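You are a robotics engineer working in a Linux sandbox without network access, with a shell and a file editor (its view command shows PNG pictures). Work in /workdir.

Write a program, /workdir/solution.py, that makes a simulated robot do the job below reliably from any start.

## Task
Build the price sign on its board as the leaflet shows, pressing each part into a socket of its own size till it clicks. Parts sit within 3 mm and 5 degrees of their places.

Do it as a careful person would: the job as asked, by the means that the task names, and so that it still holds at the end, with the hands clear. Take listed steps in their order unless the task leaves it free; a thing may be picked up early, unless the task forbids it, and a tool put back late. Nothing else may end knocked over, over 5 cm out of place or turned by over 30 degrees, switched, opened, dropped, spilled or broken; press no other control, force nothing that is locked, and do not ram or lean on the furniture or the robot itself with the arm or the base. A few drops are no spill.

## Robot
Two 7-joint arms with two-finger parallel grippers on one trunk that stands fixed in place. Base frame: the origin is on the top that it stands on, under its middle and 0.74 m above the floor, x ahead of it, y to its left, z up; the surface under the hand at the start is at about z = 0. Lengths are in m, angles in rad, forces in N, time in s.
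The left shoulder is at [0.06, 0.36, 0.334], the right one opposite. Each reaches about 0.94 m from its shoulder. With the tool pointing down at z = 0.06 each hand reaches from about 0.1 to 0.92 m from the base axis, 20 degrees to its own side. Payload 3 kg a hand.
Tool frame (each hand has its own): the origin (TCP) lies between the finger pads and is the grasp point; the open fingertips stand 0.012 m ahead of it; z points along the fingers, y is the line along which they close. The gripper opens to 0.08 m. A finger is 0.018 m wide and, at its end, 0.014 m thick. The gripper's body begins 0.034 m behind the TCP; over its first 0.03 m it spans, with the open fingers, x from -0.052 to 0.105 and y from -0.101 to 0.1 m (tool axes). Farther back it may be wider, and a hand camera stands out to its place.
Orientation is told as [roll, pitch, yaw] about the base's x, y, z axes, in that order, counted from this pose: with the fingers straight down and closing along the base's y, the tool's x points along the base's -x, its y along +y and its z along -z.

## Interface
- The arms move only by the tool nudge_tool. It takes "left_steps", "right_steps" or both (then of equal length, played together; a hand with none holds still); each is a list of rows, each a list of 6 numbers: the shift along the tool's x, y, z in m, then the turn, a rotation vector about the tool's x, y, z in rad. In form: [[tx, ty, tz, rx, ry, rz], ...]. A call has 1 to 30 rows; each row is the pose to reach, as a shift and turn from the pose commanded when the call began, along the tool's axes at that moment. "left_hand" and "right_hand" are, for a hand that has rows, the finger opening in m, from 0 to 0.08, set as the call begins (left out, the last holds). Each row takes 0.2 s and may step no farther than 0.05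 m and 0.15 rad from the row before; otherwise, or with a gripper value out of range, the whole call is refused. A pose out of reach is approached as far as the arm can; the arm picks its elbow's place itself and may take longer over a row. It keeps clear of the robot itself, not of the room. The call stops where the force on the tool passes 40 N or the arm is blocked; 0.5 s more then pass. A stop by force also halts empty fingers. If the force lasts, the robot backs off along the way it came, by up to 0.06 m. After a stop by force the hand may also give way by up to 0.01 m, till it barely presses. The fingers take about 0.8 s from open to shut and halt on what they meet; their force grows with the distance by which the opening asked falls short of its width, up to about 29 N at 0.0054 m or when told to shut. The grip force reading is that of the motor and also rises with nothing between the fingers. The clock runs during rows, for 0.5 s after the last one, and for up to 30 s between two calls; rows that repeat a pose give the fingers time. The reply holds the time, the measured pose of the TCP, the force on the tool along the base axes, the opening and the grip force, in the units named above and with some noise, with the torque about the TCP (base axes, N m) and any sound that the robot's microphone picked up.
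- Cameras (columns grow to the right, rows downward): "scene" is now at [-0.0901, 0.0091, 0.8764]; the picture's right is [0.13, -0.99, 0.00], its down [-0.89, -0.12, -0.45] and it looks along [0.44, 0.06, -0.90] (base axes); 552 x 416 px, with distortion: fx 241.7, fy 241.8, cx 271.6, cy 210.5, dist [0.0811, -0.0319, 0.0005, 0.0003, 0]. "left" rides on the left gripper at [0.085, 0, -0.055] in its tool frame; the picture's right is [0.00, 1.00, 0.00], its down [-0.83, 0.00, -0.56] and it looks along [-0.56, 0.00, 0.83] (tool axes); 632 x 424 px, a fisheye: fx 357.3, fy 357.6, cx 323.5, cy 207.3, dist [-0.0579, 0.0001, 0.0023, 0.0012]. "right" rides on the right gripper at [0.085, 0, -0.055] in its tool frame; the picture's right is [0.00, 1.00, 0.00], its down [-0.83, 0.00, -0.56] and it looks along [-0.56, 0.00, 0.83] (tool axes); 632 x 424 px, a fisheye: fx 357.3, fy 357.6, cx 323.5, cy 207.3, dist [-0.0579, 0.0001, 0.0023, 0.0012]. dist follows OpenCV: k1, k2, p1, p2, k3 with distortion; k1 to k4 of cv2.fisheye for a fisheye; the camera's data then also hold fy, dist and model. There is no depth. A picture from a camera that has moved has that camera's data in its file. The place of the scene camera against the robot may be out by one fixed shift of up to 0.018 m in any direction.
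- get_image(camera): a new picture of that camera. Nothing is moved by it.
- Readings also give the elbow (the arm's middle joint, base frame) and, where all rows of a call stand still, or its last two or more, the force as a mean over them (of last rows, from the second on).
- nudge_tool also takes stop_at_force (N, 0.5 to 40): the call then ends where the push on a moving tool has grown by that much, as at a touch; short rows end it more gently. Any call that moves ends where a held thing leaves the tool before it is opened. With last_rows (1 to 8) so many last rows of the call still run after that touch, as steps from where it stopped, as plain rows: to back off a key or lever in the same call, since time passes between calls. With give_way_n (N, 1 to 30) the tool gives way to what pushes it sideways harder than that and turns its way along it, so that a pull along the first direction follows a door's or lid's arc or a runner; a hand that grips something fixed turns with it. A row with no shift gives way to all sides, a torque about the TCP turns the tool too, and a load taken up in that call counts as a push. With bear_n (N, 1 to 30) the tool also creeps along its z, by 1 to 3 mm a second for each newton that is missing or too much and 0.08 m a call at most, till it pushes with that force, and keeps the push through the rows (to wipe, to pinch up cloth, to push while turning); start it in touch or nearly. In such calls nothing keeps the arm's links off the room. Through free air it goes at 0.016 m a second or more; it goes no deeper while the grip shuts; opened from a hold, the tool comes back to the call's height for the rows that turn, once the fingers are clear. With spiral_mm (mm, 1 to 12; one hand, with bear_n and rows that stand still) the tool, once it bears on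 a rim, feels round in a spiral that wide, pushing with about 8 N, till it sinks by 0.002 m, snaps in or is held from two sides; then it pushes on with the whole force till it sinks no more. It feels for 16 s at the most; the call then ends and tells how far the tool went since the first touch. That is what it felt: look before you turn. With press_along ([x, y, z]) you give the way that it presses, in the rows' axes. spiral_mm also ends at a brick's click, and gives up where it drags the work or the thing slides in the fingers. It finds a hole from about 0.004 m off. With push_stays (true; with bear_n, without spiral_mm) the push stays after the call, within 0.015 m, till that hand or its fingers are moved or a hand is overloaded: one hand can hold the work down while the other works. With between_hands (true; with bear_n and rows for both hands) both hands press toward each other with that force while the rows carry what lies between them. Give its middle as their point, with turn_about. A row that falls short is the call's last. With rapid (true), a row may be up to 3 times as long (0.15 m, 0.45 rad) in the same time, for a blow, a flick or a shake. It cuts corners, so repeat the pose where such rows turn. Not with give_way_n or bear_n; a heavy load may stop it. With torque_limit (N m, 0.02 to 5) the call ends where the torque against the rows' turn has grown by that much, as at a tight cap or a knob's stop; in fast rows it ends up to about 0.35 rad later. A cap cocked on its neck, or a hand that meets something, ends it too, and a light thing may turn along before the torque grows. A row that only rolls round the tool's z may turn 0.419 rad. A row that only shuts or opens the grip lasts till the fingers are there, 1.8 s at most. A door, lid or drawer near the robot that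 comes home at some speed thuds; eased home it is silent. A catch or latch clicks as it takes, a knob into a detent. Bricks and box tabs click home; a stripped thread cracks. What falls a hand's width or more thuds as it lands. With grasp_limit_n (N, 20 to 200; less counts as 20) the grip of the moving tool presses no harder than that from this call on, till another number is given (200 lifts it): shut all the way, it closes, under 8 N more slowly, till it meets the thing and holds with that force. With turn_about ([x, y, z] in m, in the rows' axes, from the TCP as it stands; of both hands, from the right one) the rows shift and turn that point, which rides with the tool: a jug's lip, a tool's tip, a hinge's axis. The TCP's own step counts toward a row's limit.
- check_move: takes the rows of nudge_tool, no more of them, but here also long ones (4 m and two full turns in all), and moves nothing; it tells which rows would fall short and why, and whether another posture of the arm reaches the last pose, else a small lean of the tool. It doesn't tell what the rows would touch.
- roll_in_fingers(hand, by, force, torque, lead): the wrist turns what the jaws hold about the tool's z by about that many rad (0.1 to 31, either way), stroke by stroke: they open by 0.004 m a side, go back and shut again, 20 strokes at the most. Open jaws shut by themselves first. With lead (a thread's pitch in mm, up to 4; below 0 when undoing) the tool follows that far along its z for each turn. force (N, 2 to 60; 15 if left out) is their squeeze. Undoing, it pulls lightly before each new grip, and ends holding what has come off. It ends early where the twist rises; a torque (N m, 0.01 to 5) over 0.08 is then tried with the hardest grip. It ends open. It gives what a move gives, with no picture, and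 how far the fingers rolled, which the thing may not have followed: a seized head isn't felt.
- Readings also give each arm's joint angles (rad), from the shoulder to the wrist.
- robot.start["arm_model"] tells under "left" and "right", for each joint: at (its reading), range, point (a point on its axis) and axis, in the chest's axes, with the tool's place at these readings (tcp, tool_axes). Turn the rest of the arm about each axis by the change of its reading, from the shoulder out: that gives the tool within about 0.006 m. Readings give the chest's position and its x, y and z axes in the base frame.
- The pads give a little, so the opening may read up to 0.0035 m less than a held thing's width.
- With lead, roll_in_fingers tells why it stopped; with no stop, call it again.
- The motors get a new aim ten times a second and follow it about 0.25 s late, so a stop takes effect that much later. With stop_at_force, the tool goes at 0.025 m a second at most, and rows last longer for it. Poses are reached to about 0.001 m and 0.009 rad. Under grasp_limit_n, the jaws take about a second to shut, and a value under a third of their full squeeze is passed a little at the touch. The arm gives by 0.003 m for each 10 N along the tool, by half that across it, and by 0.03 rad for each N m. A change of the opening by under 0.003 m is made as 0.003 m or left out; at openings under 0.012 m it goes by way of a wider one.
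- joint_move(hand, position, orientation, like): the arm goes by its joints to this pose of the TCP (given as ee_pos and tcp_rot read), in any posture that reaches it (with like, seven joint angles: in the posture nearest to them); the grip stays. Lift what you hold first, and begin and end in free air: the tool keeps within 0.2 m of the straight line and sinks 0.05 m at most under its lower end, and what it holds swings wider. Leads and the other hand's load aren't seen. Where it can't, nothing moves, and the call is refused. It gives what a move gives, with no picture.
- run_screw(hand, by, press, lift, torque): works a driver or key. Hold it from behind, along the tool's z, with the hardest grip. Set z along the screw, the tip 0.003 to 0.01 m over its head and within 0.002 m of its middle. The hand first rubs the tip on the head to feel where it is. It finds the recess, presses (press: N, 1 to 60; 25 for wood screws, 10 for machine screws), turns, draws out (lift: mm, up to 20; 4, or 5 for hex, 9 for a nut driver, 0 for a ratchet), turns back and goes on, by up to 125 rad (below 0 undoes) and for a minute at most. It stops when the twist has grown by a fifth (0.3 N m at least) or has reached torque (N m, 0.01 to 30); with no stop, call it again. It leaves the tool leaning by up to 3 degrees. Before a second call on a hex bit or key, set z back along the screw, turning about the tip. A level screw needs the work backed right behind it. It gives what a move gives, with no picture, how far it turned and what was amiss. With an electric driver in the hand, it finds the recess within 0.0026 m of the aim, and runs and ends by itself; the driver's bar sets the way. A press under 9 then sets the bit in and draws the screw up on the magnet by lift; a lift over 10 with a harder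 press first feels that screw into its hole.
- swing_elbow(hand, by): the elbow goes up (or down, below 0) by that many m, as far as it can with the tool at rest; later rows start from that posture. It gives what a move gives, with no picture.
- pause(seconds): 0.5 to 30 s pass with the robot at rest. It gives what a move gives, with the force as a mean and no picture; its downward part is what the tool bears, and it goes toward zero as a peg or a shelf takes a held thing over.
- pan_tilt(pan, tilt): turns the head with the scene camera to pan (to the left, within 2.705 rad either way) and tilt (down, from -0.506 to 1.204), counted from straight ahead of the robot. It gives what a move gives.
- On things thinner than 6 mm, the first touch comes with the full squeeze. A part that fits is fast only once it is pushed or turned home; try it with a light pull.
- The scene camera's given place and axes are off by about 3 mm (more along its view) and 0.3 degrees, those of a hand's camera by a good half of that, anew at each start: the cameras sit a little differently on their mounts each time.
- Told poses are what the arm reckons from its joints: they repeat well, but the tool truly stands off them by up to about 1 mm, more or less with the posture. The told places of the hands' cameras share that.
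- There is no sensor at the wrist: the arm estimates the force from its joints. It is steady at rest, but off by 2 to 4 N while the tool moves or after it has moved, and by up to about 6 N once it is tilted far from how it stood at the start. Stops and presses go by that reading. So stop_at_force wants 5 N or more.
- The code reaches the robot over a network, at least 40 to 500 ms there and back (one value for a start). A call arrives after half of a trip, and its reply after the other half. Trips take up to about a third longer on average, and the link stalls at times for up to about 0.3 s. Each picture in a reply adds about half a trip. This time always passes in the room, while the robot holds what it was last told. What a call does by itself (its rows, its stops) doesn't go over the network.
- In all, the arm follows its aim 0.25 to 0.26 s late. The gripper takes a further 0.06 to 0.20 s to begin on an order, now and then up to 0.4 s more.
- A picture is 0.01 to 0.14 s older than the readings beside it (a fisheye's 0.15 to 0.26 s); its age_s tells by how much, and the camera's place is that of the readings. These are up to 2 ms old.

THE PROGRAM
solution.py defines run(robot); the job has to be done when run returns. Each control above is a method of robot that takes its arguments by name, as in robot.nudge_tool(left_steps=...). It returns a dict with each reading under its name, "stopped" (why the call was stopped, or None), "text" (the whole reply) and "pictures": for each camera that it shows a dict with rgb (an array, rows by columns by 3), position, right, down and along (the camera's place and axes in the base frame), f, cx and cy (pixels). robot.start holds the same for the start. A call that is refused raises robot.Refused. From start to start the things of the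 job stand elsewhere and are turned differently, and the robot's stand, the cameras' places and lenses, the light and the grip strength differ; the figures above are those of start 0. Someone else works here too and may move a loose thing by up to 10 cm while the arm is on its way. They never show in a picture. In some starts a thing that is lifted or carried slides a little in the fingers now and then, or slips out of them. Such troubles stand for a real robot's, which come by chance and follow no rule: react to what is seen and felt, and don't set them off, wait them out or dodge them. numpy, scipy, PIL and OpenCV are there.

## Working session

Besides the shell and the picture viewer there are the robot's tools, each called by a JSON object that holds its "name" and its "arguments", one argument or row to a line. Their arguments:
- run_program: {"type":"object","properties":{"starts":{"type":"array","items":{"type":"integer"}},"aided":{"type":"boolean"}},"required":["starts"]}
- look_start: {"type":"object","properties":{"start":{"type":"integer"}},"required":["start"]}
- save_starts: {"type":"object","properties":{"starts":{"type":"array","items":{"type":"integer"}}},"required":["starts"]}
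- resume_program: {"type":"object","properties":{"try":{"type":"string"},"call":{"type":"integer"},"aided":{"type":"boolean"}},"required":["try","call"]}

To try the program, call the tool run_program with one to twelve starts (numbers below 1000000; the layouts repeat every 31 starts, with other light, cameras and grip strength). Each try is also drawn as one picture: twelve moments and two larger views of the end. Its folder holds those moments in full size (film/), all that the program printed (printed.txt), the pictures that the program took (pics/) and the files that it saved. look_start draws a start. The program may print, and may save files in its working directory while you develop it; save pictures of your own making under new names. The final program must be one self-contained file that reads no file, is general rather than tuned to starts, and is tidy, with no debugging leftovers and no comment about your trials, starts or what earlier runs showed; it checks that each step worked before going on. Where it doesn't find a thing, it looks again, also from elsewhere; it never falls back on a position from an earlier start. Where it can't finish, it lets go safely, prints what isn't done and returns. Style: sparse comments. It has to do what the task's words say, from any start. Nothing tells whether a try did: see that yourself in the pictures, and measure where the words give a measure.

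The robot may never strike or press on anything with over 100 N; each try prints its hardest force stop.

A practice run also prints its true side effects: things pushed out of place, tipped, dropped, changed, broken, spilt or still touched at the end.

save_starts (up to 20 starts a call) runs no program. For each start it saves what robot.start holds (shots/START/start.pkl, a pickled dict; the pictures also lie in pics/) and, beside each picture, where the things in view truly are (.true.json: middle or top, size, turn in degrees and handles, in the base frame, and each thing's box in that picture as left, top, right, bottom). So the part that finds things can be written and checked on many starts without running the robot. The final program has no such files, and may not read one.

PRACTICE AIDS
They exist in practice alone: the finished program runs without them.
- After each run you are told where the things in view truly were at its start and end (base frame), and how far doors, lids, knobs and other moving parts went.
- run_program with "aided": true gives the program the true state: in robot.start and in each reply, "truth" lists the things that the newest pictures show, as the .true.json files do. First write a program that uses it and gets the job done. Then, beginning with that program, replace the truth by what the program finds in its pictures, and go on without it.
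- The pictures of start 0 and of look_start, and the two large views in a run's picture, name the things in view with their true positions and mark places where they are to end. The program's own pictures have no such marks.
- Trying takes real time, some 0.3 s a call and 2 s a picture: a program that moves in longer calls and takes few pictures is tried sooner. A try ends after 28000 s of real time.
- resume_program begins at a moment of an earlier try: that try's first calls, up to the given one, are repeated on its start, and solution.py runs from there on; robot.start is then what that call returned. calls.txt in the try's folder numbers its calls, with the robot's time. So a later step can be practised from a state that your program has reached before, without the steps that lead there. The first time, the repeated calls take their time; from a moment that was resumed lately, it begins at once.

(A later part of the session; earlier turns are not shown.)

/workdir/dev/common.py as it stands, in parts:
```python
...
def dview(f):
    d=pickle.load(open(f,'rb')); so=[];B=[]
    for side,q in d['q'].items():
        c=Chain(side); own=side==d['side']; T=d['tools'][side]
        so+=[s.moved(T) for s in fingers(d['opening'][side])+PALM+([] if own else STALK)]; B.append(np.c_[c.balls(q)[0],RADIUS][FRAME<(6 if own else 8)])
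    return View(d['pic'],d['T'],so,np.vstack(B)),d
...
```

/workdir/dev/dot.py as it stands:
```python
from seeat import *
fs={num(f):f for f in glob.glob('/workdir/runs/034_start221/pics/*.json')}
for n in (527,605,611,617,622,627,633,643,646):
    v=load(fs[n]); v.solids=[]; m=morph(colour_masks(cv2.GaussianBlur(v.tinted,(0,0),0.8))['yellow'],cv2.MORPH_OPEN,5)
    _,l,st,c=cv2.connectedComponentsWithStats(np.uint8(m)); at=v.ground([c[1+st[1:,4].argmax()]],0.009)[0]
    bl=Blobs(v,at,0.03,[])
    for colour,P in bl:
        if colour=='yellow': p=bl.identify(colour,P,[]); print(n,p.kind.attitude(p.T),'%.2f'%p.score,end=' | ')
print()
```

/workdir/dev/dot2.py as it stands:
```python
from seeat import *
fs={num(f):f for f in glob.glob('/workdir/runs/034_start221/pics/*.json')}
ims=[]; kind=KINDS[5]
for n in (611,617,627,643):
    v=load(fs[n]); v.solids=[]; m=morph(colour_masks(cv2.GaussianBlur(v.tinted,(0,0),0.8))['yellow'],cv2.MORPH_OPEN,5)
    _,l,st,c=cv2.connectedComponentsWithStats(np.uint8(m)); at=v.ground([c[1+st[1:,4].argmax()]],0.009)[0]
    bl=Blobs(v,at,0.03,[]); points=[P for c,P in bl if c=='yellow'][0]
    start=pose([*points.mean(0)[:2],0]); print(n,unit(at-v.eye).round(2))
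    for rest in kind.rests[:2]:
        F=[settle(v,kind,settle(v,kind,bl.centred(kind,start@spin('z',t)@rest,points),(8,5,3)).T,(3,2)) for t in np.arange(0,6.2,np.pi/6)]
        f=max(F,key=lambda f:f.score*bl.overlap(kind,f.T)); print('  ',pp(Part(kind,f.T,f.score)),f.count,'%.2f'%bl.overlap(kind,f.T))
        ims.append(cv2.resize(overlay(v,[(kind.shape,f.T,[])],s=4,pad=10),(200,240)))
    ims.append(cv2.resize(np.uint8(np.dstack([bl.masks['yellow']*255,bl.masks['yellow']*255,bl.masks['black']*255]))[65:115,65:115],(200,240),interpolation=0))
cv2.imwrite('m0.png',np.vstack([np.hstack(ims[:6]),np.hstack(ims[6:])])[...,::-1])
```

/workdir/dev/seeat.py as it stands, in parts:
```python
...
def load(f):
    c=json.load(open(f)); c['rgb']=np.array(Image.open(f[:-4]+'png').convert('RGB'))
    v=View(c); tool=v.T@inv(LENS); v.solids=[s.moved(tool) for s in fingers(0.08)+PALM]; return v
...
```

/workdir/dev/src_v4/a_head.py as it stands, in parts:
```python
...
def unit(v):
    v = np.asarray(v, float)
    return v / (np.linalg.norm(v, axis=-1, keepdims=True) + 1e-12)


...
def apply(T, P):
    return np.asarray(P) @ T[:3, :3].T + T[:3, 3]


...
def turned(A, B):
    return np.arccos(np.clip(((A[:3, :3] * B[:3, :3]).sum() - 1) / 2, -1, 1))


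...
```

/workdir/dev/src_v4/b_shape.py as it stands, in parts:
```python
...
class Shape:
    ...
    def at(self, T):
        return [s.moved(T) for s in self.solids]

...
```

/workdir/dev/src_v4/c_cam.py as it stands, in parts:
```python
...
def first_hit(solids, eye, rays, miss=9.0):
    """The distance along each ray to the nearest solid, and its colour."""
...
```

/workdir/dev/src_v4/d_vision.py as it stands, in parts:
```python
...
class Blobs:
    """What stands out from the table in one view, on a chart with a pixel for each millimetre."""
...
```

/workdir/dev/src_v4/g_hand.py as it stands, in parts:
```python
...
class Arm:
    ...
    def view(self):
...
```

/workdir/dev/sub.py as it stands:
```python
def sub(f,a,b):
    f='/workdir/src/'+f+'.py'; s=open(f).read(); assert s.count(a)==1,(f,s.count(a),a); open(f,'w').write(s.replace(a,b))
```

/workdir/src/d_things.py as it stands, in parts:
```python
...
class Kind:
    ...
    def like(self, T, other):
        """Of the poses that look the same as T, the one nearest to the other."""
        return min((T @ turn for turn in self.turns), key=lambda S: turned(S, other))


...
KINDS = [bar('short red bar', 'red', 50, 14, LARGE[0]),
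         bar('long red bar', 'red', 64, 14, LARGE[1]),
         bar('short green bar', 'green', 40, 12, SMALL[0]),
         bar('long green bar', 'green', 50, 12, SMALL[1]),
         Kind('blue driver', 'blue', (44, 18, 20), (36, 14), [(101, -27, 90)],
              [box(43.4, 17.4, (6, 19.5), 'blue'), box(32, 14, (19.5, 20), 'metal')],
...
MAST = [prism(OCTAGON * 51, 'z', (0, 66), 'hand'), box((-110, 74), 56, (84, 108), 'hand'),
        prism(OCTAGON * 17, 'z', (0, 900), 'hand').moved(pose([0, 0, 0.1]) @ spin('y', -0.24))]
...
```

View /workdir/dev/m0.png

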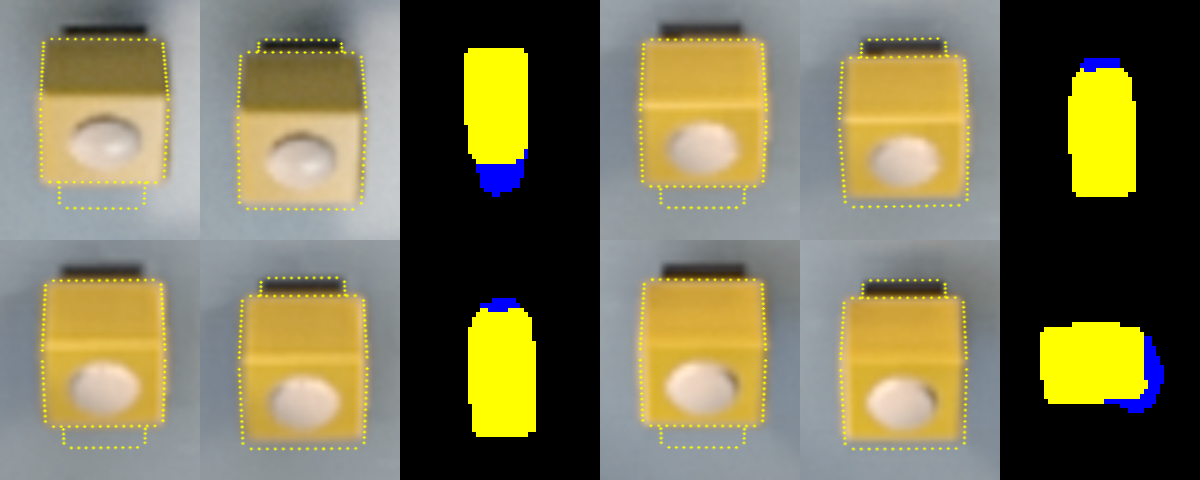

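```bash
cd /workdir/dev; export OMP_NUM_THREADS=1; cp src_v4/d_things.py ../src/d_things.py; cat > hyp4.py <<'E'
from seeat import *
import multiprocessing as mp
def stats(bl,kind,T):
    P = bl.P[::2, ::2]
    off = np.linalg.norm(P[..., :2] - apply(T, kind.middle)[:2], axis=2)
    reach = (off < kind.length / 2 + 0.03) & bl.shown[::2, ::2]
    colours = first_hit(kind.shape.at(T), bl.view.eye, unit(P[reach] - bl.view.eye))[1]
    black = bl.masks['black'][::2, ::2][reach]
    return (black&(colours=='black')).sum(),(colours=='black').sum()
def one(a):
    f,c,R=a; v,d=dview(f); bl=Blobs(v,c*[1,1,0],0.0,MAST)
    return f,c,[r+stats(bl,KINDS[r[0]],r[2]) for r in R]
res=pickle.load(open('hyp.pkl','rb'))
with mp.Pool(2) as p: res=p.map(one,res,16)
pickle.dump(res,open('hyp4.pkl','wb'))
E
time python3 hyp4.py; cat > hyp5.py <<'E'
from common import *
import re
res=pickle.load(open('hyp4.pkl','rb'))
base=lambda r:r[3]*r[5]/r[6]*np.cbrt(r[4])
rules={'base':base}
for w in (2,4): rules[f'w{w}']=lambda r,w=w:r[3]*(r[5]+w*r[8])/(r[6]+w*r[9])*np.cbrt(r[4])
for w in (0.25,0.4): rules[f's{w}']=lambda r,w=w:base(r)*(1-w*(r[9]-r[8])/(r[9]+2))
for col in ('yellow','bars'):
    M={k:[] for k in rules}
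    for f,c,R in res:
        if (KINDS[R[0][0]].colour=='yellow')!=(col=='yellow'): continue
        b=max(R,key=base); k=KINDS[b[0]]
        if b[3]*b[5]/b[6]<0.45: continue
        other=[r for r in R if r[0]==b[0] and turned(k.like(r[2],b[2]),b[2])>0.3]
        same=[r for r in R if r[0]==b[0] and turned(k.like(r[2],b[2]),b[2])<=0.3]
        if other:
            for n,fn in rules.items(): M[n].append(max(map(fn,same))/max(max(map(fn,other)),1e-3))
    for n in M: print(col,n,len(M[n]),np.sort(M[n])[:6],np.percentile(M[n],[5,50]))
E
python3 hyp5.py
```

```text
yellow base 193 [1.01 1.06 1.09 1.1  1.11 1.13] [1.17 1.75]
yellow w2 193 [1.02 1.02 1.06 1.07 1.08 1.12] [1.17 1.84]
yellow w4 193 [0.94 0.94 1.01 1.04 1.06 1.08] [1.18 1.92]
yellow s0.25 193 [1.01 1.01 1.04 1.07 1.11 1.12] [1.17 1.88]
yellow s0.4 193 [0.91 0.95 1.01 1.05 1.08 1.09] [1.16 1.94]
bars base 1862 [1.02 1.02 1.03 1.06 1.06 1.08] [1.25 2.05]
bars w2 1862 [1.   1.01 1.01 1.04 1.05 1.05] [1.24 1.96]
bars w4 1862 [0.97 0.98 0.99 0.99 1.   1.03] [1.23 1.88]
bars s0.25 1862 [1.01 1.02 1.02 1.02 1.05 1.05] [1.23 2.04]
bars s0.4 1862 [0.98 0.99 0.99 1.   1.   1.  ] [1.2  2.02]
real	0m37.259s
user	1m5.675s
sys	0m4.187s
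```

```bash
cd /workdir/dev; export OMP_NUM_THREADS=1; python3 - <<'E'
from common import *
res=pickle.load(open('hyp4.pkl','rb'))
base=lambda r:r[3]*r[5]/r[6]*np.cbrt(r[4])
for look in (0,1):
  A=np.array([(b[3]*b[5]/b[6], b[3]*(b[5]+b[8])/(b[6]+b[9]), b[3]*(b[5]+2*b[8])/(b[6]+2*b[9])) for f,c,R in res if f.endswith('look.pkl')==look for b in [max(R,key=base)] if b[3]*b[5]/b[6]>0.35])
  print(len(A),np.percentile(A,[1,5,25,50],axis=0).T,(A<0.35).sum(0),(A<0.5).sum(0))
E
python3 - <<'E'
from sub import sub
sub('d_vision',"""        return agree.sum() / (((main & close) | (colours != '')).sum() + 1)
""","""        weight = 1 + 2 * (colours == 'black') * (not kind.finned)  # The small foot tells how a part lies.
        return weight @ agree / (weight @ ((main & close) | (colours != '')) + 1)
""")
E
python3 dot.py; python3 dot2.py; sed -n '/def identify/,/^def settle/p' ../src/d_vision.py
```

```text
1814 [[0.46 0.54 0.62 0.66]
 [0.46 0.53 0.61 0.65]
 [0.45 0.52 0.6  0.64]] [0 0 0] [41 47 61]
261 [[0.44 0.55 0.68 0.74]
 [0.42 0.53 0.66 0.72]
 [0.4  0.51 0.64 0.71]] [0 0 1] [ 7 10 12]
527 0 0.66 | 605 1 0.65 | 611 1 0.61 | 617 1 0.57 | 622 1 0.80 | 627 1 0.57 | 633 1 0.76 | 643 1 0.57 | 646 1 0.64 | 
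611 [-0.57 -0.03 -0.82]
   yellow dot/0 [328.8  170.61   7.  ] 91 s=0.71 100 0.61
   yellow dot/1 [334.97 170.72   9.  ] 2 s=0.82 96 0.73
617 [ 0.67  0.03 -0.74]
   yellow dot/0 [339.34 173.25   7.  ] -88 s=0.79 98 0.64
   yellow dot/1 [332.58 173.04   9.  ] 93 s=0.75 98 0.76
627 [ 0.67  0.02 -0.74]
   yellow dot/0 [339.49 173.15   7.  ] -88 s=0.78 98 0.62
   yellow dot/1 [332.78 172.83   9.  ] 92 s=0.78 98 0.73
643 [ 0.03 -0.67 -0.74]
   yellow dot/0 [333.38 165.79   7.  ] -178 s=0.80 98 0.64
   yellow dot/1 [333.28 172.47   9.  ] 3 s=0.73 98 0.78
    def identify(self, colour, points, known):
        """The part that explains a blob best; it may be one of the known."""
        spread, axes = np.linalg.eigh(np.cov(points[:, :2].T))
        start = pose([*points.mean(0)[:2], 0]) @ spin('z', np.arctan2(axes[1, 1], axes[0, 1]))
        pixel = np.linalg.norm(points.mean(0) - self.view.eye) / self.view.pic['f']
        reaches = np.maximum(np.array([4, 2.5, 1.5]) * MM / pixel, 2)
        guesses = [(p.kind, settle(self.view, p.kind, p.kind.put(p.T), reaches)) for p in known
                   if p.kind.colour == colour and distance(middle(p), points.mean(0)) < 0.03]
        for kind in KINDS:
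            if kind.colour != colour or abs(np.sqrt(12 * spread[1]) - kind.length) > 0.025:
                continue
            turns = np.arange(0, 6.2, np.pi / 6 if len(kind.turns) == 4 else np.pi)
            for rest in kind.rests:
                for turn in turns if rest is kind.rests[0] else turns[:len(turns) // len(kind.turns)]:
                    T = self.centred(kind, start @ spin('z', turn) @ rest, points)
                    guesses.append((kind, settle(self.view, kind, T, reaches)))
        guesses.sort(key=lambda g: -g[1].score * np.cbrt(g[1].count))  # A longer outline is better proof.
        guesses = [(kind, settle(self.view, kind, f.T, (3, 2))) for kind, f in guesses[:5]]
        parts = [(Part(kind, f.T, f.score * self.overlap(kind, f.T)), f.count) for kind, f in guesses]
        return max(parts, key=lambda p: p[0].score * np.cbrt(p[1]))[0] if parts else None


def settle(view, kind, T, reaches):
```

```bash
cd /workdir; ls; ls src dev; wc -l src/*; cat dev/build.sh
```

```text
__pycache__
dev
pics
runs
shots
solution.py
src
start0
dev:
balls.py
board0.py
board1.py
build.sh
c41.py
cache
clicks.py
common.py
dead.py
dead2.py
dead3.py
dead4.py
debug.py
dims.py
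dims2.py
dot.py
dot2.py
driver_cases.pkl
drops.py
drv.py
drv2.py
drv3.py
e1.py
ed.py
ends.py
f0.txt
f1.txt
fake.py
final.py
fing.py
fing2.py
geo.py
ghost.py
gtest.py
hand0.py
hyp.pkl
hyp.py
hyp2.py
hyp3.py
hyp4.pkl
hyp4.py
hyp5.py
idc.py
jm.py
jm2.py
keep.pkl
keep.py
keep2.py
keep3.py
kin0.py
kin1.py
last.py
lib0.py
locs.py
logged.py
m0.png
m1.png
m2.png
m3.png
maps.py
meas.py
mont.py
moved.py
new.pkl
old.pkl
ortho.py
pics.py
probe1.py
probe10.py
probe2.py
probe3.py
probe4.py
probe5.py
probe6.py
probe7.py
probe8.py
probe9.py
probe_drag.py
probe_foot.py
probe_keep.py
pushes.py
r0.txt
r1.txt
reach.py
refs.pkl
refs.py
refs2.py
refs3.py
regress.py
replay.py
seeat.py
show.py
src_v1
src_v2
src_v3
src_v4
sub.py
survey_only.py
t.py
t1.py
t10.py
t11.py
t12.py
t13.py
t14.py
t15.py
t16.py
t17.py
t18.py
t19.py
t2.py
t20.py
t3.py
t4.py
t5.py
t6.py
t7.py
t8.py
t9.py
ttr.py
yel.py

src:
a_head.py
b_shape.py
c_cam.py
d_things.py
d_vision.py
d_world.py
d_y_traces.py
e_arm.py
f_plan.py
f_plan2.py
g_hand.py
h_job.py
    72 src/a_head.py
    84 src/b_shape.py
   162 src/c_cam.py
   116 src/d_things.py
   230 src/d_vision.py
   144 src/d_world.py
    88 src/d_y_traces.py
   114 src/e_arm.py
   148 src/f_plan.py
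   131 src/f_plan2.py
   163 src/g_hand.py
   703 src/h_job.py
  2155 total
#!/bin/sh
cd /workdir; cat src/*.py "$@" > solution.py
```

```bash
cd /workdir; cat src/h_job*
```

```text
# ---------------------------------------------------------------- the job

Plan = namedtuple('Plan', 'cost arm part ways spot')


class Job:
    def __init__(self, robot):
        self.robot, self.bench = robot, Bench()
        self.arms = left, right = Arm(robot, 'left'), Arm(robot, 'right')
        left.other, right.other = right, left
        self.rng, self.whim = np.random.default_rng(0), 0.0
        self.board_shift, self.board_lost = np.zeros(3), False
        self.missed = []  # The widths of grips that failed since the last part went home.
        self.presses = 0  # Pressing and lifting take turns on a part that lies over its socket.

    def noise(self, size=None):
        """Grows with each failure, so that another way is tried."""
        return self.whim * self.rng.random(size)

    # ---- getting about

    def go(self, arm, ways):
        """Bring the arm into one of these postures; returns its tag."""
        air = self.bench.airspace()
        self.withdraw(arm, air)
        cost = ways.cost + self.noise(len(ways.Q))
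        goal = body(arm.chain, ways.Q[(cost + effort(ways.Q, arm.q)).argmin()], arm.skin())
        for margin in (0.07, 9):
            if arm.other.load is None and self.room(arm.other, arm.other.q, goal)[0] < margin:
                self.park(arm.other, goal)
            index = arm.travel(ways.Q, cost, air, self.bench.fence)
            if index is not None:
                return ways.tags[index]
        raise Trouble(f'the {arm.side} arm found no way')

    @staticmethod
    def room(arm, Q, goal):
        return gaps_between(arm.chain.balls(Q)[:, FRAME > 1], RADIUS[FRAME > 1], np.vstack(goal))

    def withdraw(self, arm, air):
        hand, other = arm.skin(), arm.other.body()
        here = np.c_[apply(arm.T, hand[:, :3]), hand[:, 3]]
        if gaps_between(here[None, :, :3], hand[:, 3], other.hand)[0] < 0.005:
            arm.slide(arm.T @ pose([0, 0, -0.04]))
        elif air.hand_gap([arm.T], hand)[0] < 0 and arm.T[2, 3] < 0.09:
            arm.slide(above(arm.T))

    def park(self, arm, goal):
        air = self.bench.airspace()
        self.withdraw(arm, air)
        Q = np.array([[arm.chain.sign * a, lean, 0, lean - 1.9, 0, 1.9, np.clip(arm.q[6], -1.5, 1.5)]
                      for a in np.arange(-0.2, 2.7, 0.4) for lean in (-0.6, -0.2)])
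        room = self.room(arm, Q, goal)
        cost = 15 * np.maximum(0.18 - room, 0) + 100 * np.maximum(0.05 - room, 0) + 0.3 * abs(abs(Q[:, 0]) - 0.9)
        arm.travel(Q, cost - cost.min() + self.noise(len(Q)), air, self.bench.fence)

    def look(self, at, height=0.42, slant=(0, 0), arms=None):
        """A view of this point from a hand's camera, or None."""
        air = self.bench.airspace()
        for arm in arms or sorted(self.arms, key=lambda a: abs(a.chain.base[1] - at[1])):
            options = []
            for lean, side in [(0, 0)] + list(itertools.product((0.25, 0.55), np.arange(6) * np.pi / 3)):
                offset = lean * np.array([np.cos(side), np.sin(side)])
                eye, extra = at + height * np.r_[offset, 1], 3 * np.linalg.norm(offset - slant) + 2 * self.noise()
                for roll in np.arange(8) * np.pi / 4:
                    T = aimed(eye, at - eye, [np.sin(roll), np.cos(roll), 0]) @ inv(LENS)
                    if air.hand_gap([T], skin(0.08))[0] > 0.02:
                        Q, cost = postures(arm.chain, [T], air, arm.other.stump())
                        options.append((Q, cost + extra + 0.7 * abs(np.sin(roll)), None))
            ways = gather(options)
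            if ways is not None:
                try:
                    self.go(arm, ways)
                except Dropped:
                    raise
                except Trouble:
                    continue
                if arm.load is None:
                    arm.jaws(0.08)
                return arm.view()
        return None

    # ---- finding things

    def survey(self):
        bench, head = self.bench, View(self.robot.start['pictures']['scene'])
        gaze = head.ground([head.size / 2])[0, 1]
        for arm in self.arms:
            arm.rise(max(0.38 - arm.T[2, 3], 0))
        views = []
        for lines in ((0.42, 0.14, -0.14, -0.42), (-0.7, -0.28, 0, 0.28, 0.7)):
            for i, y in enumerate(lines):
                views += [self.look(np.array([x, gaze + y, 0])) for x in (0.15, 0.45)[::(-1) ** i]]
            views = [v for v in views if v is not None]
            area = [-0.06, gaze - max(lines) - 0.2], [0.76, gaze + max(lines) + 0.2]
            if bench.find_board(views, chart(*area, 3 * MM, RIM)):
                score, leaflet = find_leaflet(views, chart(*area, 2 * MM, 0.0), bench.board)
                if score > 0.45:
                    break
        else:
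            raise Trouble('the board and its leaflet were not found')
        bench.leaflet, bench.edge, bench.stands = leaflet, find_edge(views, leaflet), find_stands(views, leaflet)
        for view in views:
            bench.note(view, view.ground([view.size / 2])[0], 0.27)
        for arm, x, y in itertools.product(self.arms, (0.3, 0.4, 0.2), (0.2, 0.35)):
            if not arm.calibrated:
                self.look(np.array([x, arm.chain.sign * y, 0]), arms=[arm])

    def examine(self, at, height=0.3, slant=(0, 0)):
        at = np.array([at[0], at[1], 0])
        view = self.look(at, height, slant)
        if view is not None:
            if self.bench.on_board(at, 0.15) and self.check_board(view) is None and self.board_lost:
                self.find_board_again()
            self.bench.note(view, at, 0.7 * height)
        return view

    def check_board(self, view, others=()):
        """The board's pose as this view has it, or None."""
        f = self.bench.fit_board(view, self.bench.board, others)
        self.board_lost = f.score < 0.35 and f.count > 250
        if f.score < 0.6 or f.count < 100:
            return None
        self.bench.board = aimed([*f.T[:2, 3], RIM], UP, f.T[:3, 0])
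        return f.T

    def find_board_again(self, arms=None):
        centre, views = self.bench.board[:3, 3] * [1, 1, 0], []
        for y in (0, 0.12, -0.12):
            views += filter(None, [self.look(centre + [0, y, 0], arms=arms)])
            if views and (self.check_board(views[-1]) is not None
                          or self.bench.find_board(views, chart(centre[:2] - 0.3, centre[:2] + 0.3, 3 * MM, RIM))):
                return
        raise Trouble('the board was not found again')

    def search(self, kind, near, limit):
        """Look here, then at up to so many places more, till every wanted part of this kind is known."""
        bench, trust = self.bench, 0.5 + 0.1 * self.whim
        board = bench.board[:3, 3]
        places = [np.array([x, bench.leaflet[1, 3] + y, 0])
                  for x in (0.12, 0.31, 0.5) for y in (-0.44, -0.22, 0, 0.22, 0.44)]
        places += filter(bench.is_ours, np.array([(0.0, y, 0.0) for y in (-0.53, -0.17, 0.17, 0.53)]))
        places = sorted(places + [board], key=lambda p: distance(p, near) - 0.15 * (p is board))
        for at in [near] + places[:limit]:
            view = self.examine(at + [*(self.noise(2) - self.whim / 2) * 0.04, 0])
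            if view and bench.lacks(kind, trust):
                suspect = bench.find_fallen(kind, [view], trust, self.rng)[0]
                if suspect and suspect.score > 0.1 or at is board and kind.finned:
                    self.investigate(kind, middle(suspect) if suspect and suspect.score > 0.1 else at, trust)
            if not bench.lacks(kind, trust):
                break

    def investigate(self, kind, at, trust):
        """Look at a place from all round, and deal with a part of this kind that lies askew there."""
        bench, height = self.bench, 0.26 if kind.finned else 0.22
        views = [self.examine(at, height, 0.55 * side) for side in CIRCLE[::4]]
        if any(views) and bench.lacks(kind, trust):
            part, socket = bench.find_fallen(kind, list(filter(None, views)), trust, self.rng)
            if socket is not None and self.presses + (part.T[2, 2] < 0.8 and not kind.finned) <= 0:
                self.presses += 1
                self.press_in(kind, socket)
            elif part and part.score > (0.06 - 0.015 * self.whim if kind.finned else 0.2):
                self.presses -= socket is not None
                self.rescue(part)

    # ---- choosing a way

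    def ways_to_take(self, arm, part, grips, clutter, then=None):
        """Ways to come down with one of these grips and, if a move is given, to go on by it."""
        options, best = [], np.inf
        grips = [g._replace(cost=g.cost + sum(abs(g.width - w) < 3 * MM for w in self.missed)) for g in grips]
        for grip in sorted(grips, key=lambda g: g.cost):
            if best < grip.cost + 0.2 or len(options) > 11:
                break
            T = part.T @ grip.G
            Q, cost = approach(arm, [above(T), T] + ([] if then is None else [then @ T]), grip.gape, clutter)
            if len(Q):
                options.append((Q, cost + grip.cost, grip))
                best = min(best, cost.min() + grip.cost)
        return gather(options)

    def takes(self, part, grips, clutter, then=None):
        """Each arm that gets at the part with its ways, the better first."""
        takes = [(arm, self.ways_to_take(arm, part, grips, clutter, then)) for arm in self.arms]
        return sorted(((a, w) for a, w in takes if w is not None), key=lambda t: t[1].cost.min() + self.noise())

    @staticmethod
    def ways_to_seat(arm, kind, grip, board, sockets, clutter):
        options = []
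        for socket, turn in itertools.product(sockets, kind.turns):
            T = board @ socket @ turn @ grip.G
            options.append((*approach(arm, [shifted(T, UP * 0.045), T], parting(grip), clutter), (socket, turn)))
        return gather(options)

    def seating_grips(self, arm, kind, board, sockets, clutter):
        """The grips with which this arm reaches one of these sockets, each with that cost added."""
        grips, out = head_grips(kind), []
        for pair in zip(grips[::2], grips[1::2]):
            if any(g.cost < pair[0].cost + 0.5 and g.width == kind.waist for g in out):
                break
            ways = self.ways_to_seat(arm, kind, pair[0], board, sockets, clutter)
            if ways is not None:
                out += [g._replace(cost=g.cost + ways.cost.min()) for g in pair]
        return out

    def direct(self, part, seating, clutter):
        """Plans that bring a part into a socket without putting it down."""
        attitude, plans = part.kind.attitude(part.T), []
        for arm in self.arms:
            grips = seating[arm]
            if attitude != UPRIGHT:
                then = [g.cost for g in seating[arm.other] if g.width == part.kind.waist]
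                grips = [g._replace(cost=g.cost + min(then)) for g in foot_grips(part.kind, attitude) if then]
            ways = self.ways_to_take(arm, part, grips, clutter)
            if ways is not None:
                plans.append(Plan(ways.cost.min() + self.noise(), arm, part, ways, None))
        return plans

    def spots(self, kind, rest, near, without=None):
        """Poses on free table, the nearest first."""
        bench = self.bench
        x, y, _ = bench.leaflet[:3, 3]
        grid = chart([0.18, y - 0.5], [x - 0.06, y + 0.5], 0.03, 0.0).reshape(-1, 3)
        room = bench.low_things(without).gap(grid[:, None] + [0, 0, 0.012], np.zeros(1))
        cost = np.linalg.norm(grid - near * [1, 1, 0], axis=1) + 8 * np.maximum(kind.length / 2 + 0.035 - room, 0)
        cost += 3 * sum(np.maximum(abs(np.linalg.norm(grid - a.chain.base, axis=1) - 0.5) - 0.18, 0) for a in self.arms)
        chosen = []
        for i in np.argsort(cost + 0.1 * self.noise(len(grid))):
            free = room[i] > kind.length / 2 + 0.008
            if free and len(chosen) < 8 and all(distance(grid[i], p) > 0.05 for p in chosen):
                chosen.append(grid[i])
        return [pose(p) @ spin('z', yaw) @ rest for p in chosen for yaw in np.arange(8) * np.pi / 4]

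    @staticmethod
    def ways_to_set_down(arm, T, grip, clutter):
        return gather([(*approach(arm, [above(T @ grip.G), T @ grip.G], grip.gape, clutter), T)])

    @staticmethod
    def shifting_grips(part, clutter):
        kind, attitude = part.kind, part.kind.attitude(part.T)
        grips = head_grips(kind) if attitude == UPRIGHT else foot_grips(kind, attitude)
        others = pinches(part, clutter)
        if kind.finned:
            others = others + plate_grips(part) if attitude == LYING else []
        return grips + [g._replace(cost=g.cost + 0.5) for g in others]

    def detour(self, part, seating, clutter):
        """A plan that carries a part to where a direct plan exists."""
        kind = part.kind
        for arm, ways in self.takes(part, self.shifting_grips(part, clutter), clutter):
            grip = ways.tags[(ways.cost + self.noise(len(ways.cost))).argmin()]
            own = np.array([tag is grip for tag in ways.tags])
            plans = []
            for spot in self.spots(kind, kind.rests[kind.attitude(part.T)], middle(part), part):
                down = self.ways_to_set_down(arm, spot, grip, clutter)
                then = [] if down is None else self.direct(Part(kind, spot, 1), seating, clutter)
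                if then:
                    cost = 1 + ways.cost.min() + down.cost.min() + min(p.cost for p in then)
                    plans.append(Plan(cost, arm, part, gather([(ways.Q[own], ways.cost[own], grip)]), spot))
                if len(plans) == 4:
                    break
            if plans:
                return [min(plans, key=lambda p: p.cost)]
        return []

    def sweeping(self, part, _, clutter):
        """Plans that get a part out of a tight place."""
        takes = self.takes(part, sweeps(part, clutter, self.rng), clutter)
        return [Plan(8 + ways.cost.min(), arm, part, ways, None) for arm, ways in takes]

    def choose(self, kind, seating):
        parts, plans = self.bench.stock(kind), []
        stages = ((self.direct, 0, 4.5), (self.detour, 0, 9), (self.detour, GIVE / 2, 12), (self.detour, GIVE, 12),
                  (self.sweeping, 0, 15), (self.sweeping, GIVE, 0))
        for planner, give, easy in stages:
            plans += [p for part in parts for p in planner(part, seating, self.bench.clutter(part, give))]
            if any(p.cost < easy for p in plans):
                break
        if not plans:
            raise Trouble(f'no hand gets at the {kind.name}', middle(parts[self.rng.integers(len(parts))]))
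        return min(plans, key=lambda p: p.cost)

    # ---- making room

    def hardship(self, board, limit=np.inf):
        """How hard the free sockets are to reach with the board at this pose, counted up to a limit."""
        bench = copy.copy(self.bench)
        bench.board, bench.loose, total = board, [], 0.0
        clutter = bench.clutter()
        sockets = [(kind, S) for kind in KINDS for S in bench.free_sockets(kind)]
< truncated lines 293-404 >
...stop_at_force=7)
        self.bench.forget(part)
        if apart(arm.T, goal) < (3 if arm.stopped else 12) * MM:
            arm.grasp(grip.width)
            if arm.opening > 2.5 * MM and arm.slide(shifted(arm.T, UP * 0.008), stop_at_force=6):
                T = inv(grip.G)
                T[1, 3] -= 0 if grip.width else apply(T, kind.middle)[1]
                arm.load = Held(kind, T, grip._replace(width=arm.opening, gape=max(grip.gape, arm.opening + 0.012)))
            else:
                arm.jaws(grip.gape)
        arm.slide(start)
        if arm.load is None:
            self.missed.append(grip.width)
            raise Trouble(f'the fingers did not get hold of the {kind.name}', middle(part))
        self.set_down(arm, self.spots(kind, kind.resting(arm.held_at), middle(part)))

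    def press_in(self, kind, socket):
        """Press home a part that has come to stand in its socket."""
        bench = self.bench
        part = Part(kind, bench.board @ socket, 1)
        grips = [Grip(aimed([0, 0, kind.height + 0.012], -UP, [*side, 0]), 0, 0, 0) for side in CIRCLE[::4]]
        for arm, ways in self.takes(part, grips, bench.clutter())[:1]:
            self.go(arm, ways)
            if self.press_top(arm, kind, socket):
                return bench.seat(kind, socket)
        raise Trouble(f'the {kind.name} could not be pressed home', middle(part))

    def set_down(self, arm, spots):
        """Lay the load at the first of these poses that can be reached."""
        kind, T, grip = arm.load
        clutter, held = self.bench.clutter(), grip._replace(G=inv(T))
        for spot in spots:
            sunk = Clutter([]).hand_gap([spot @ held.G], skin(grip.gape))[0]
            spot = shifted(spot, UP * (max(-sunk, 0) + 0.5 * MM))
            ways = self.ways_to_set_down(arm, spot, held, clutter)
            if ways is not None:
                self.go(arm, ways)
                arm.slide(spot @ held.G, stop_at_force=8)
                part = Part(kind, kind.put(arm.held_at), 0.3)
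                arm.release(grip.gape)
                arm.slide(above(arm.T))
                self.bench.add(part)
                self.bench.note(arm.view(), middle(part), 0.11)
                return
        raise Trouble(f'there is no place for the {kind.name}')

    def free_hands(self):
        for arm in self.arms:
            if arm.load is not None:
                kind = arm.load.kind
                rest = min((r @ t for r in kind.rests for t in kind.turns), key=lambda r: (r @ inv(arm.load.T))[2, 2])
                self.set_down(arm, self.spots(kind, rest, arm.T[:3, 3]))

    def meetings(self, giver, grips):
        """Ways for the giver to hold out its load; each tag holds the ways for the other hand to come for it."""
        bench, taker, air = self.bench, giver.other, self.bench.airspace()
        kind, G = giver.load.kind, inv(giver.load.T)
        turn = max(kind.turns[::len(kind.turns) // 2], key=lambda t: apply(t @ G, [0.085, 0, -0.1])[1])
        between = (giver.T[:3, 3] + bench.board[:3, 3]) / 2
        places = list(itertools.product((0.28, 0.35, 0.42), np.arange(-0.3, 0.41, 0.1), (0.125, 0.2),
                                        (-0.7, 0, 0.7), (0.55, 0.9, 1.57)))
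        prior = np.array([2 * distance(p[:3], between) + 8 * p[2] + 2 * bench.on_board(p[:3], 0.05)
                          + 0.5 * (p[4] > 1) + 0.5 * self.rng.random() for p in np.array(places)])
        prior -= 12 * np.minimum(bench.fence(np.array(places)[:, :3]) - 0.03, 0)
        options = []
        for i in np.argsort(prior):
            x, y, z, yaw, roll = places[i]
            W = pose([x, y, z]) @ spin('z', yaw + np.pi * (giver.side == 'right')) @ spin('x', roll) @ turn
            if air.hand_gap([W @ G], giver.skin())[0] < 0.018:
                continue
            Q, cost = postures(giver.chain, [W @ G], air, taker.stump())
            if len(Q):
                best = (cost + effort(Q, giver.q)).argmin()
                takes = self.ways_to_receive(taker, kind, W, grips, air, body(giver.chain, Q[best], giver.skin()))
                if takes is not None:
                    near = effort(Q, Q[best]) < 0.3
                    taking = (takes.cost + 0.5 * effort(takes.Q, taker.q)).min()
                    options.append((Q[near], cost[near] + prior[i] + taking, None))
            if len(options) == 10:
                break
        return gather(options)

    def ways_to_receive(self, taker, kind, T, grips, air, giver):
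        options = []
        for grip in grips:
            end = T @ grip.G
            poses = [end @ pose([0, 0, -kind.height - 0.02]), end @ pose([0, 0, 0.004])]
            if air.hand_gap(poses, skin(grip.gape)).min() > 0.015:
                Q, cost = postures(taker.chain, poses, air, giver)
                dark = kind.finned and self.bench.behind((poses[0] @ LENS)[:3, 3], apply(T, kind.shape.V))
                options.append((Q, cost + grip.cost + 5 * dark, grip))
        return gather(options)

    def hand_over(self, giver, grips):
        taker, kind = giver.other, giver.load.kind
        grips = [g._replace(gape=g.width + 0.02) for g in grips if g.width == kind.waist]
        ways = self.meetings(giver, grips)
        if ways is not None:
            self.go(giver, ways)
            ways = self.ways_to_receive(taker, kind, giver.held_at, grips, self.bench.airspace(), giver.body())
        if ways is None:
            raise Trouble('the hands cannot meet')
        taker.jaws(grips[0].gape)
        grip = self.go(taker, ways)
        start = taker.T
        for _ in range(3):
            view, offer = taker.view(), giver.held_at
            if self.stands_out(view, kind, offer):
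                f = locate(view, kind, offer, giver.T, [2 * MM, 2 * MM, 2 * MM, 0.03, 0.04, 0.03])
                if turned(f.T, offer) > 0.4 or f.score < 0.4:
                    break
                offer = f.T
            goal = offer @ grip.G
            arrived = taker.slide(goal @ pose([0, 0, -kind.height])) and taker.slide(goal, stop_at_force=12)
            if arrived and taker.grasp(grip.width):
                taker.load = Held(kind, inv(grip.G), grip)
                giver.release(min(kind.foot[0] + 0.012, 0.08))
                taker.slide(taker.T @ pose([0, 0, -0.04]))
                return
            taker.jaws(grip.gape)
            taker.slide(start)
        raise Trouble(f'the {kind.name} could not be handed over')

    def stands_out(self, view, kind, T):
        return not kind.finned or self.bench.behind(view.eye, apply(T, kind.shape.V)) == 0

    def check_load(self, arm, view, backdrop=()):
        """Measure how the load sits in the fingers, if this view shows it."""
        kind = arm.load.kind
        if self.stands_out(view, kind, arm.held_at):
            f = locate(view, kind, arm.held_at, arm.T, [1.5 * MM, 0.3 * MM, 1.5 * MM, 0.01, 0.04, 0.01], backdrop)
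            if f.score > 0.5 and f.count > 30:
                arm.load = arm.load._replace(T=inv(arm.T) @ f.T)

    def inspect_load(self, arm):
        """Hold the load over bare table and measure it there."""
        bench, air, options = self.bench, self.bench.airspace(), []
        V = apply(arm.load.T, arm.load.kind.shape.V)
        for spot in self.spots(arm.load.kind, pose(R=DOWN), bench.board[:3, 3]):
            T = shifted(spot, UP * 0.1)
            T = shifted(T, (spot[:3, 3] - apply(T, [-0.07, 0, 0.1])))
            if bench.behind((T @ LENS)[:3, 3], apply(T, V)) == 0 and air.hand_gap([T], arm.skin())[0] > 0.018:
                options.append((*postures(arm.chain, [T], air, arm.other.stump()), None))
        ways = gather(options)
        if ways is not None:
            self.go(arm, ways)
            self.check_load(arm, arm.view())

    def sight(self, arm, socket):
        """The socket's pose and the load's, both from one picture."""
        view = arm.view()
        board = self.check_board(view, arm.load.kind.shape.at(arm.held_at))
        if board is None:
            return None
        self.check_load(arm, view, self.bench.sign(board))
        return aimed(apply(board, socket[:3, 3]), UP, (board @ socket)[:3, 0])

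    def insert(self, arm):
        bench, kind = self.bench, arm.load.kind
        for attempt in range(5):
            if kind.finned:
                self.inspect_load(arm)
            grip = arm.load.grip._replace(G=inv(arm.load.T))
            ways = self.ways_to_seat(arm, kind, grip, bench.board, bench.free_sockets(kind), bench.clutter())
            if ways is None:
                break
            socket, turn = self.go(arm, ways)
            start, seat = arm.T, self.sight(arm, socket @ turn)
            if seat is None:
                self.find_board_again([arm])
                continue
            if apart(shifted(seat, UP * 0.045), arm.held_at) > 0.02 or turned(seat, arm.held_at) > 0.3:
                continue
            arm.slide(shifted(seat, UP * 0.032) @ inv(arm.load.T))
            arm.slide(shifted(seat, UP * 0.01) @ inv(arm.load.T), stop_at_force=12)
            seat = self.sight(arm, socket @ turn)
            if seat is not None and apart(seat, arm.held_at) < 0.016 and self.press_home(arm, seat, attempt):
                arm.release(parting(grip))
                arm.rise(0.045)
                return self.confirm(arm, kind, socket)
            arm.snags.append(start)
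            arm.rise(0.04)
        raise Trouble(f'the {kind.name} did not go into its socket')

    @staticmethod
    def press_home(arm, seat, attempt):
        """Push the load into the socket below it; tells whether it went in."""
        def sunk():
            return (inv(seat) @ arm.held_at)[2, 3] < 2.5 * MM

        arm.clicked = False
        if not arm.slide(shifted(seat, UP * 0.0075) @ inv(arm.load.T)):
            return False
        arm.bear(25, spiral_mm=3 + attempt)
        if not arm.clicked and (inv(seat) @ arm.held_at)[2, 3] < 4.5 * MM:
            arm.slide(shifted(arm.T, UP * -0.014), speed=0.012, stop_at_force=25)
        return arm.clicked or sunk() and (attempt > 1 or not arm.load.kind.finned)

    def proud(self, view, kind, socket):
        """How far a part stands above its seat: infinite if it isn't there, None if the view doesn't tell."""
        board = self.bench.fit_board(view, self.bench.board, kind.shape.at(self.bench.board @ socket))
        if kind.finned or board.score < 0.6:
            return None
        seat = board.T @ socket
        sigma = [0.3 * MM, 0.3 * MM, 3 * MM, 0.03, 0.03, 0.02]
        f = fit(view, kind.shape, seat, sigma, view.solids + [PLATE.moved(board.T)])
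        off = untwist(inv(seat) @ f.T)
        return None if f.count < 25 else off[2] if f.score > 0.45 and np.hypot(*off[:2]) < 2 * MM else np.inf

    def press_top(self, arm, kind, socket):
        """Press on a part in its socket with shut fingers; tells whether it clicked or is as low as it should be."""
        seat, start = self.bench.board @ socket, arm.T
        tool = min((seat @ spin('z', k * np.pi / 2) @ pose(R=DOWN) for k in range(4)), key=lambda T: turned(T, start))
        tool, arm.clicked = shifted(tool, UP * (kind.height + 0.012)), False
        arm.jaws(0.0)
        arm.slide(shifted(tool, UP * 0.016))
        arm.slide(shifted(tool, UP * -0.02), speed=0.008, stop_at_force=26)
        low = abs(arm.T[2, 3] - tool[2, 3]) < 1.1 * MM
        arm.slide(start)
        return arm.clicked or low

    def confirm(self, arm, kind, socket):
        """See that the part is home; if it isn't, press on its top."""
        proud = self.proud(arm.view(), kind, socket)
        home = arm.clicked and (proud is None or proud < 2.2 * MM)
        if not (home or (arm.clicked or proud != np.inf) and any(self.press_top(arm, kind, socket) for _ in range(2))):
            raise Trouble(f'the {kind.name} is not in its socket', (self.bench.board @ socket)[:3, 3])
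        self.bench.seat(kind, socket)

    # ---- the whole

    def mount(self, kind):
        """Bring one part of this kind nearer to its socket, or into it."""
        bench = self.bench
        sockets, clutter = bench.free_sockets(kind), bench.clutter()
        seating = {arm: self.seating_grips(arm, kind, bench.board, sockets, clutter) for arm in self.arms}
        if not any(g.cost < 5 and g.width == kind.waist for grips in seating.values() for g in grips):
            shift = self.roomier_board()
            if shift is not None and self.shift_board(shift):
                return
        _, arm, part, ways, spot = self.choose(kind, seating)
        if not ways.tags[0].width:
            return self.fetch(arm, part, ways)
        self.pick(arm, part, ways)
        if spot is not None:
            return self.set_down(arm, [spot])
        if kind.attitude(part.T) != UPRIGHT:
            self.hand_over(arm, seating[arm.other])
            arm = arm.other
        self.insert(arm)

    def build(self, kind):
        bench, failures, near = self.bench, 0, None
        while bench.free_sockets(kind) and failures < 12:
            wanted, self.whim = len(bench.free_sockets(kind)), min(0.4 * max(failures - 2, 0), 2.0)
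            try:
                self.free_hands()
                if near is not None or not bench.stock(kind):
                    limit = 5 if bench.stock(kind) and failures < 4 else 20
                    self.search(kind, bench.board[:3, 3] if near is None else near, limit)
                    near = None
                if bench.stock(kind):
                    self.mount(kind)
                elif len(bench.free_sockets(kind)) == wanted:
                    failures += 2
                    raise Trouble(f'no {kind.name} was found')
            except Trouble as trouble:
                print('Trying again:', trouble.args[0])
                near = trouble.args[1] if len(trouble.args) > 1 else near
            failures += 1
            if len(bench.free_sockets(kind)) < wanted:
                failures, self.presses, self.missed = 0, 0, []

    def finish(self):
        """Put down what is held and draw both arms back."""
        for _ in range(3):
            try:
                self.free_hands()
            except Trouble as trouble:
                print('Trying again:', trouble.args[0])
                self.whim += 1
        for arm in self.arms:
            if arm.load is not None:
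                arm.slide(shifted(arm.T, UP * -arm.T[2, 3]), stop_at_force=6)
                arm.release(arm.load.grip.gape)
                arm.rise(0.06)
            self.park(arm, arm.other.body())


def run(robot):
    job = Job(robot)
    try:
        job.survey()
        for kind in KINDS * 2:
            job.build(kind)
    except Trouble as trouble:
        print(trouble.args[0])
    job.finish()
    missing = [f'{len(job.bench.free_sockets(k))} x {k.name}' for k in KINDS if job.bench.free_sockets(k)]
    print('Not done: ' + ', '.join(missing) if missing else 'The sign is built.')
```

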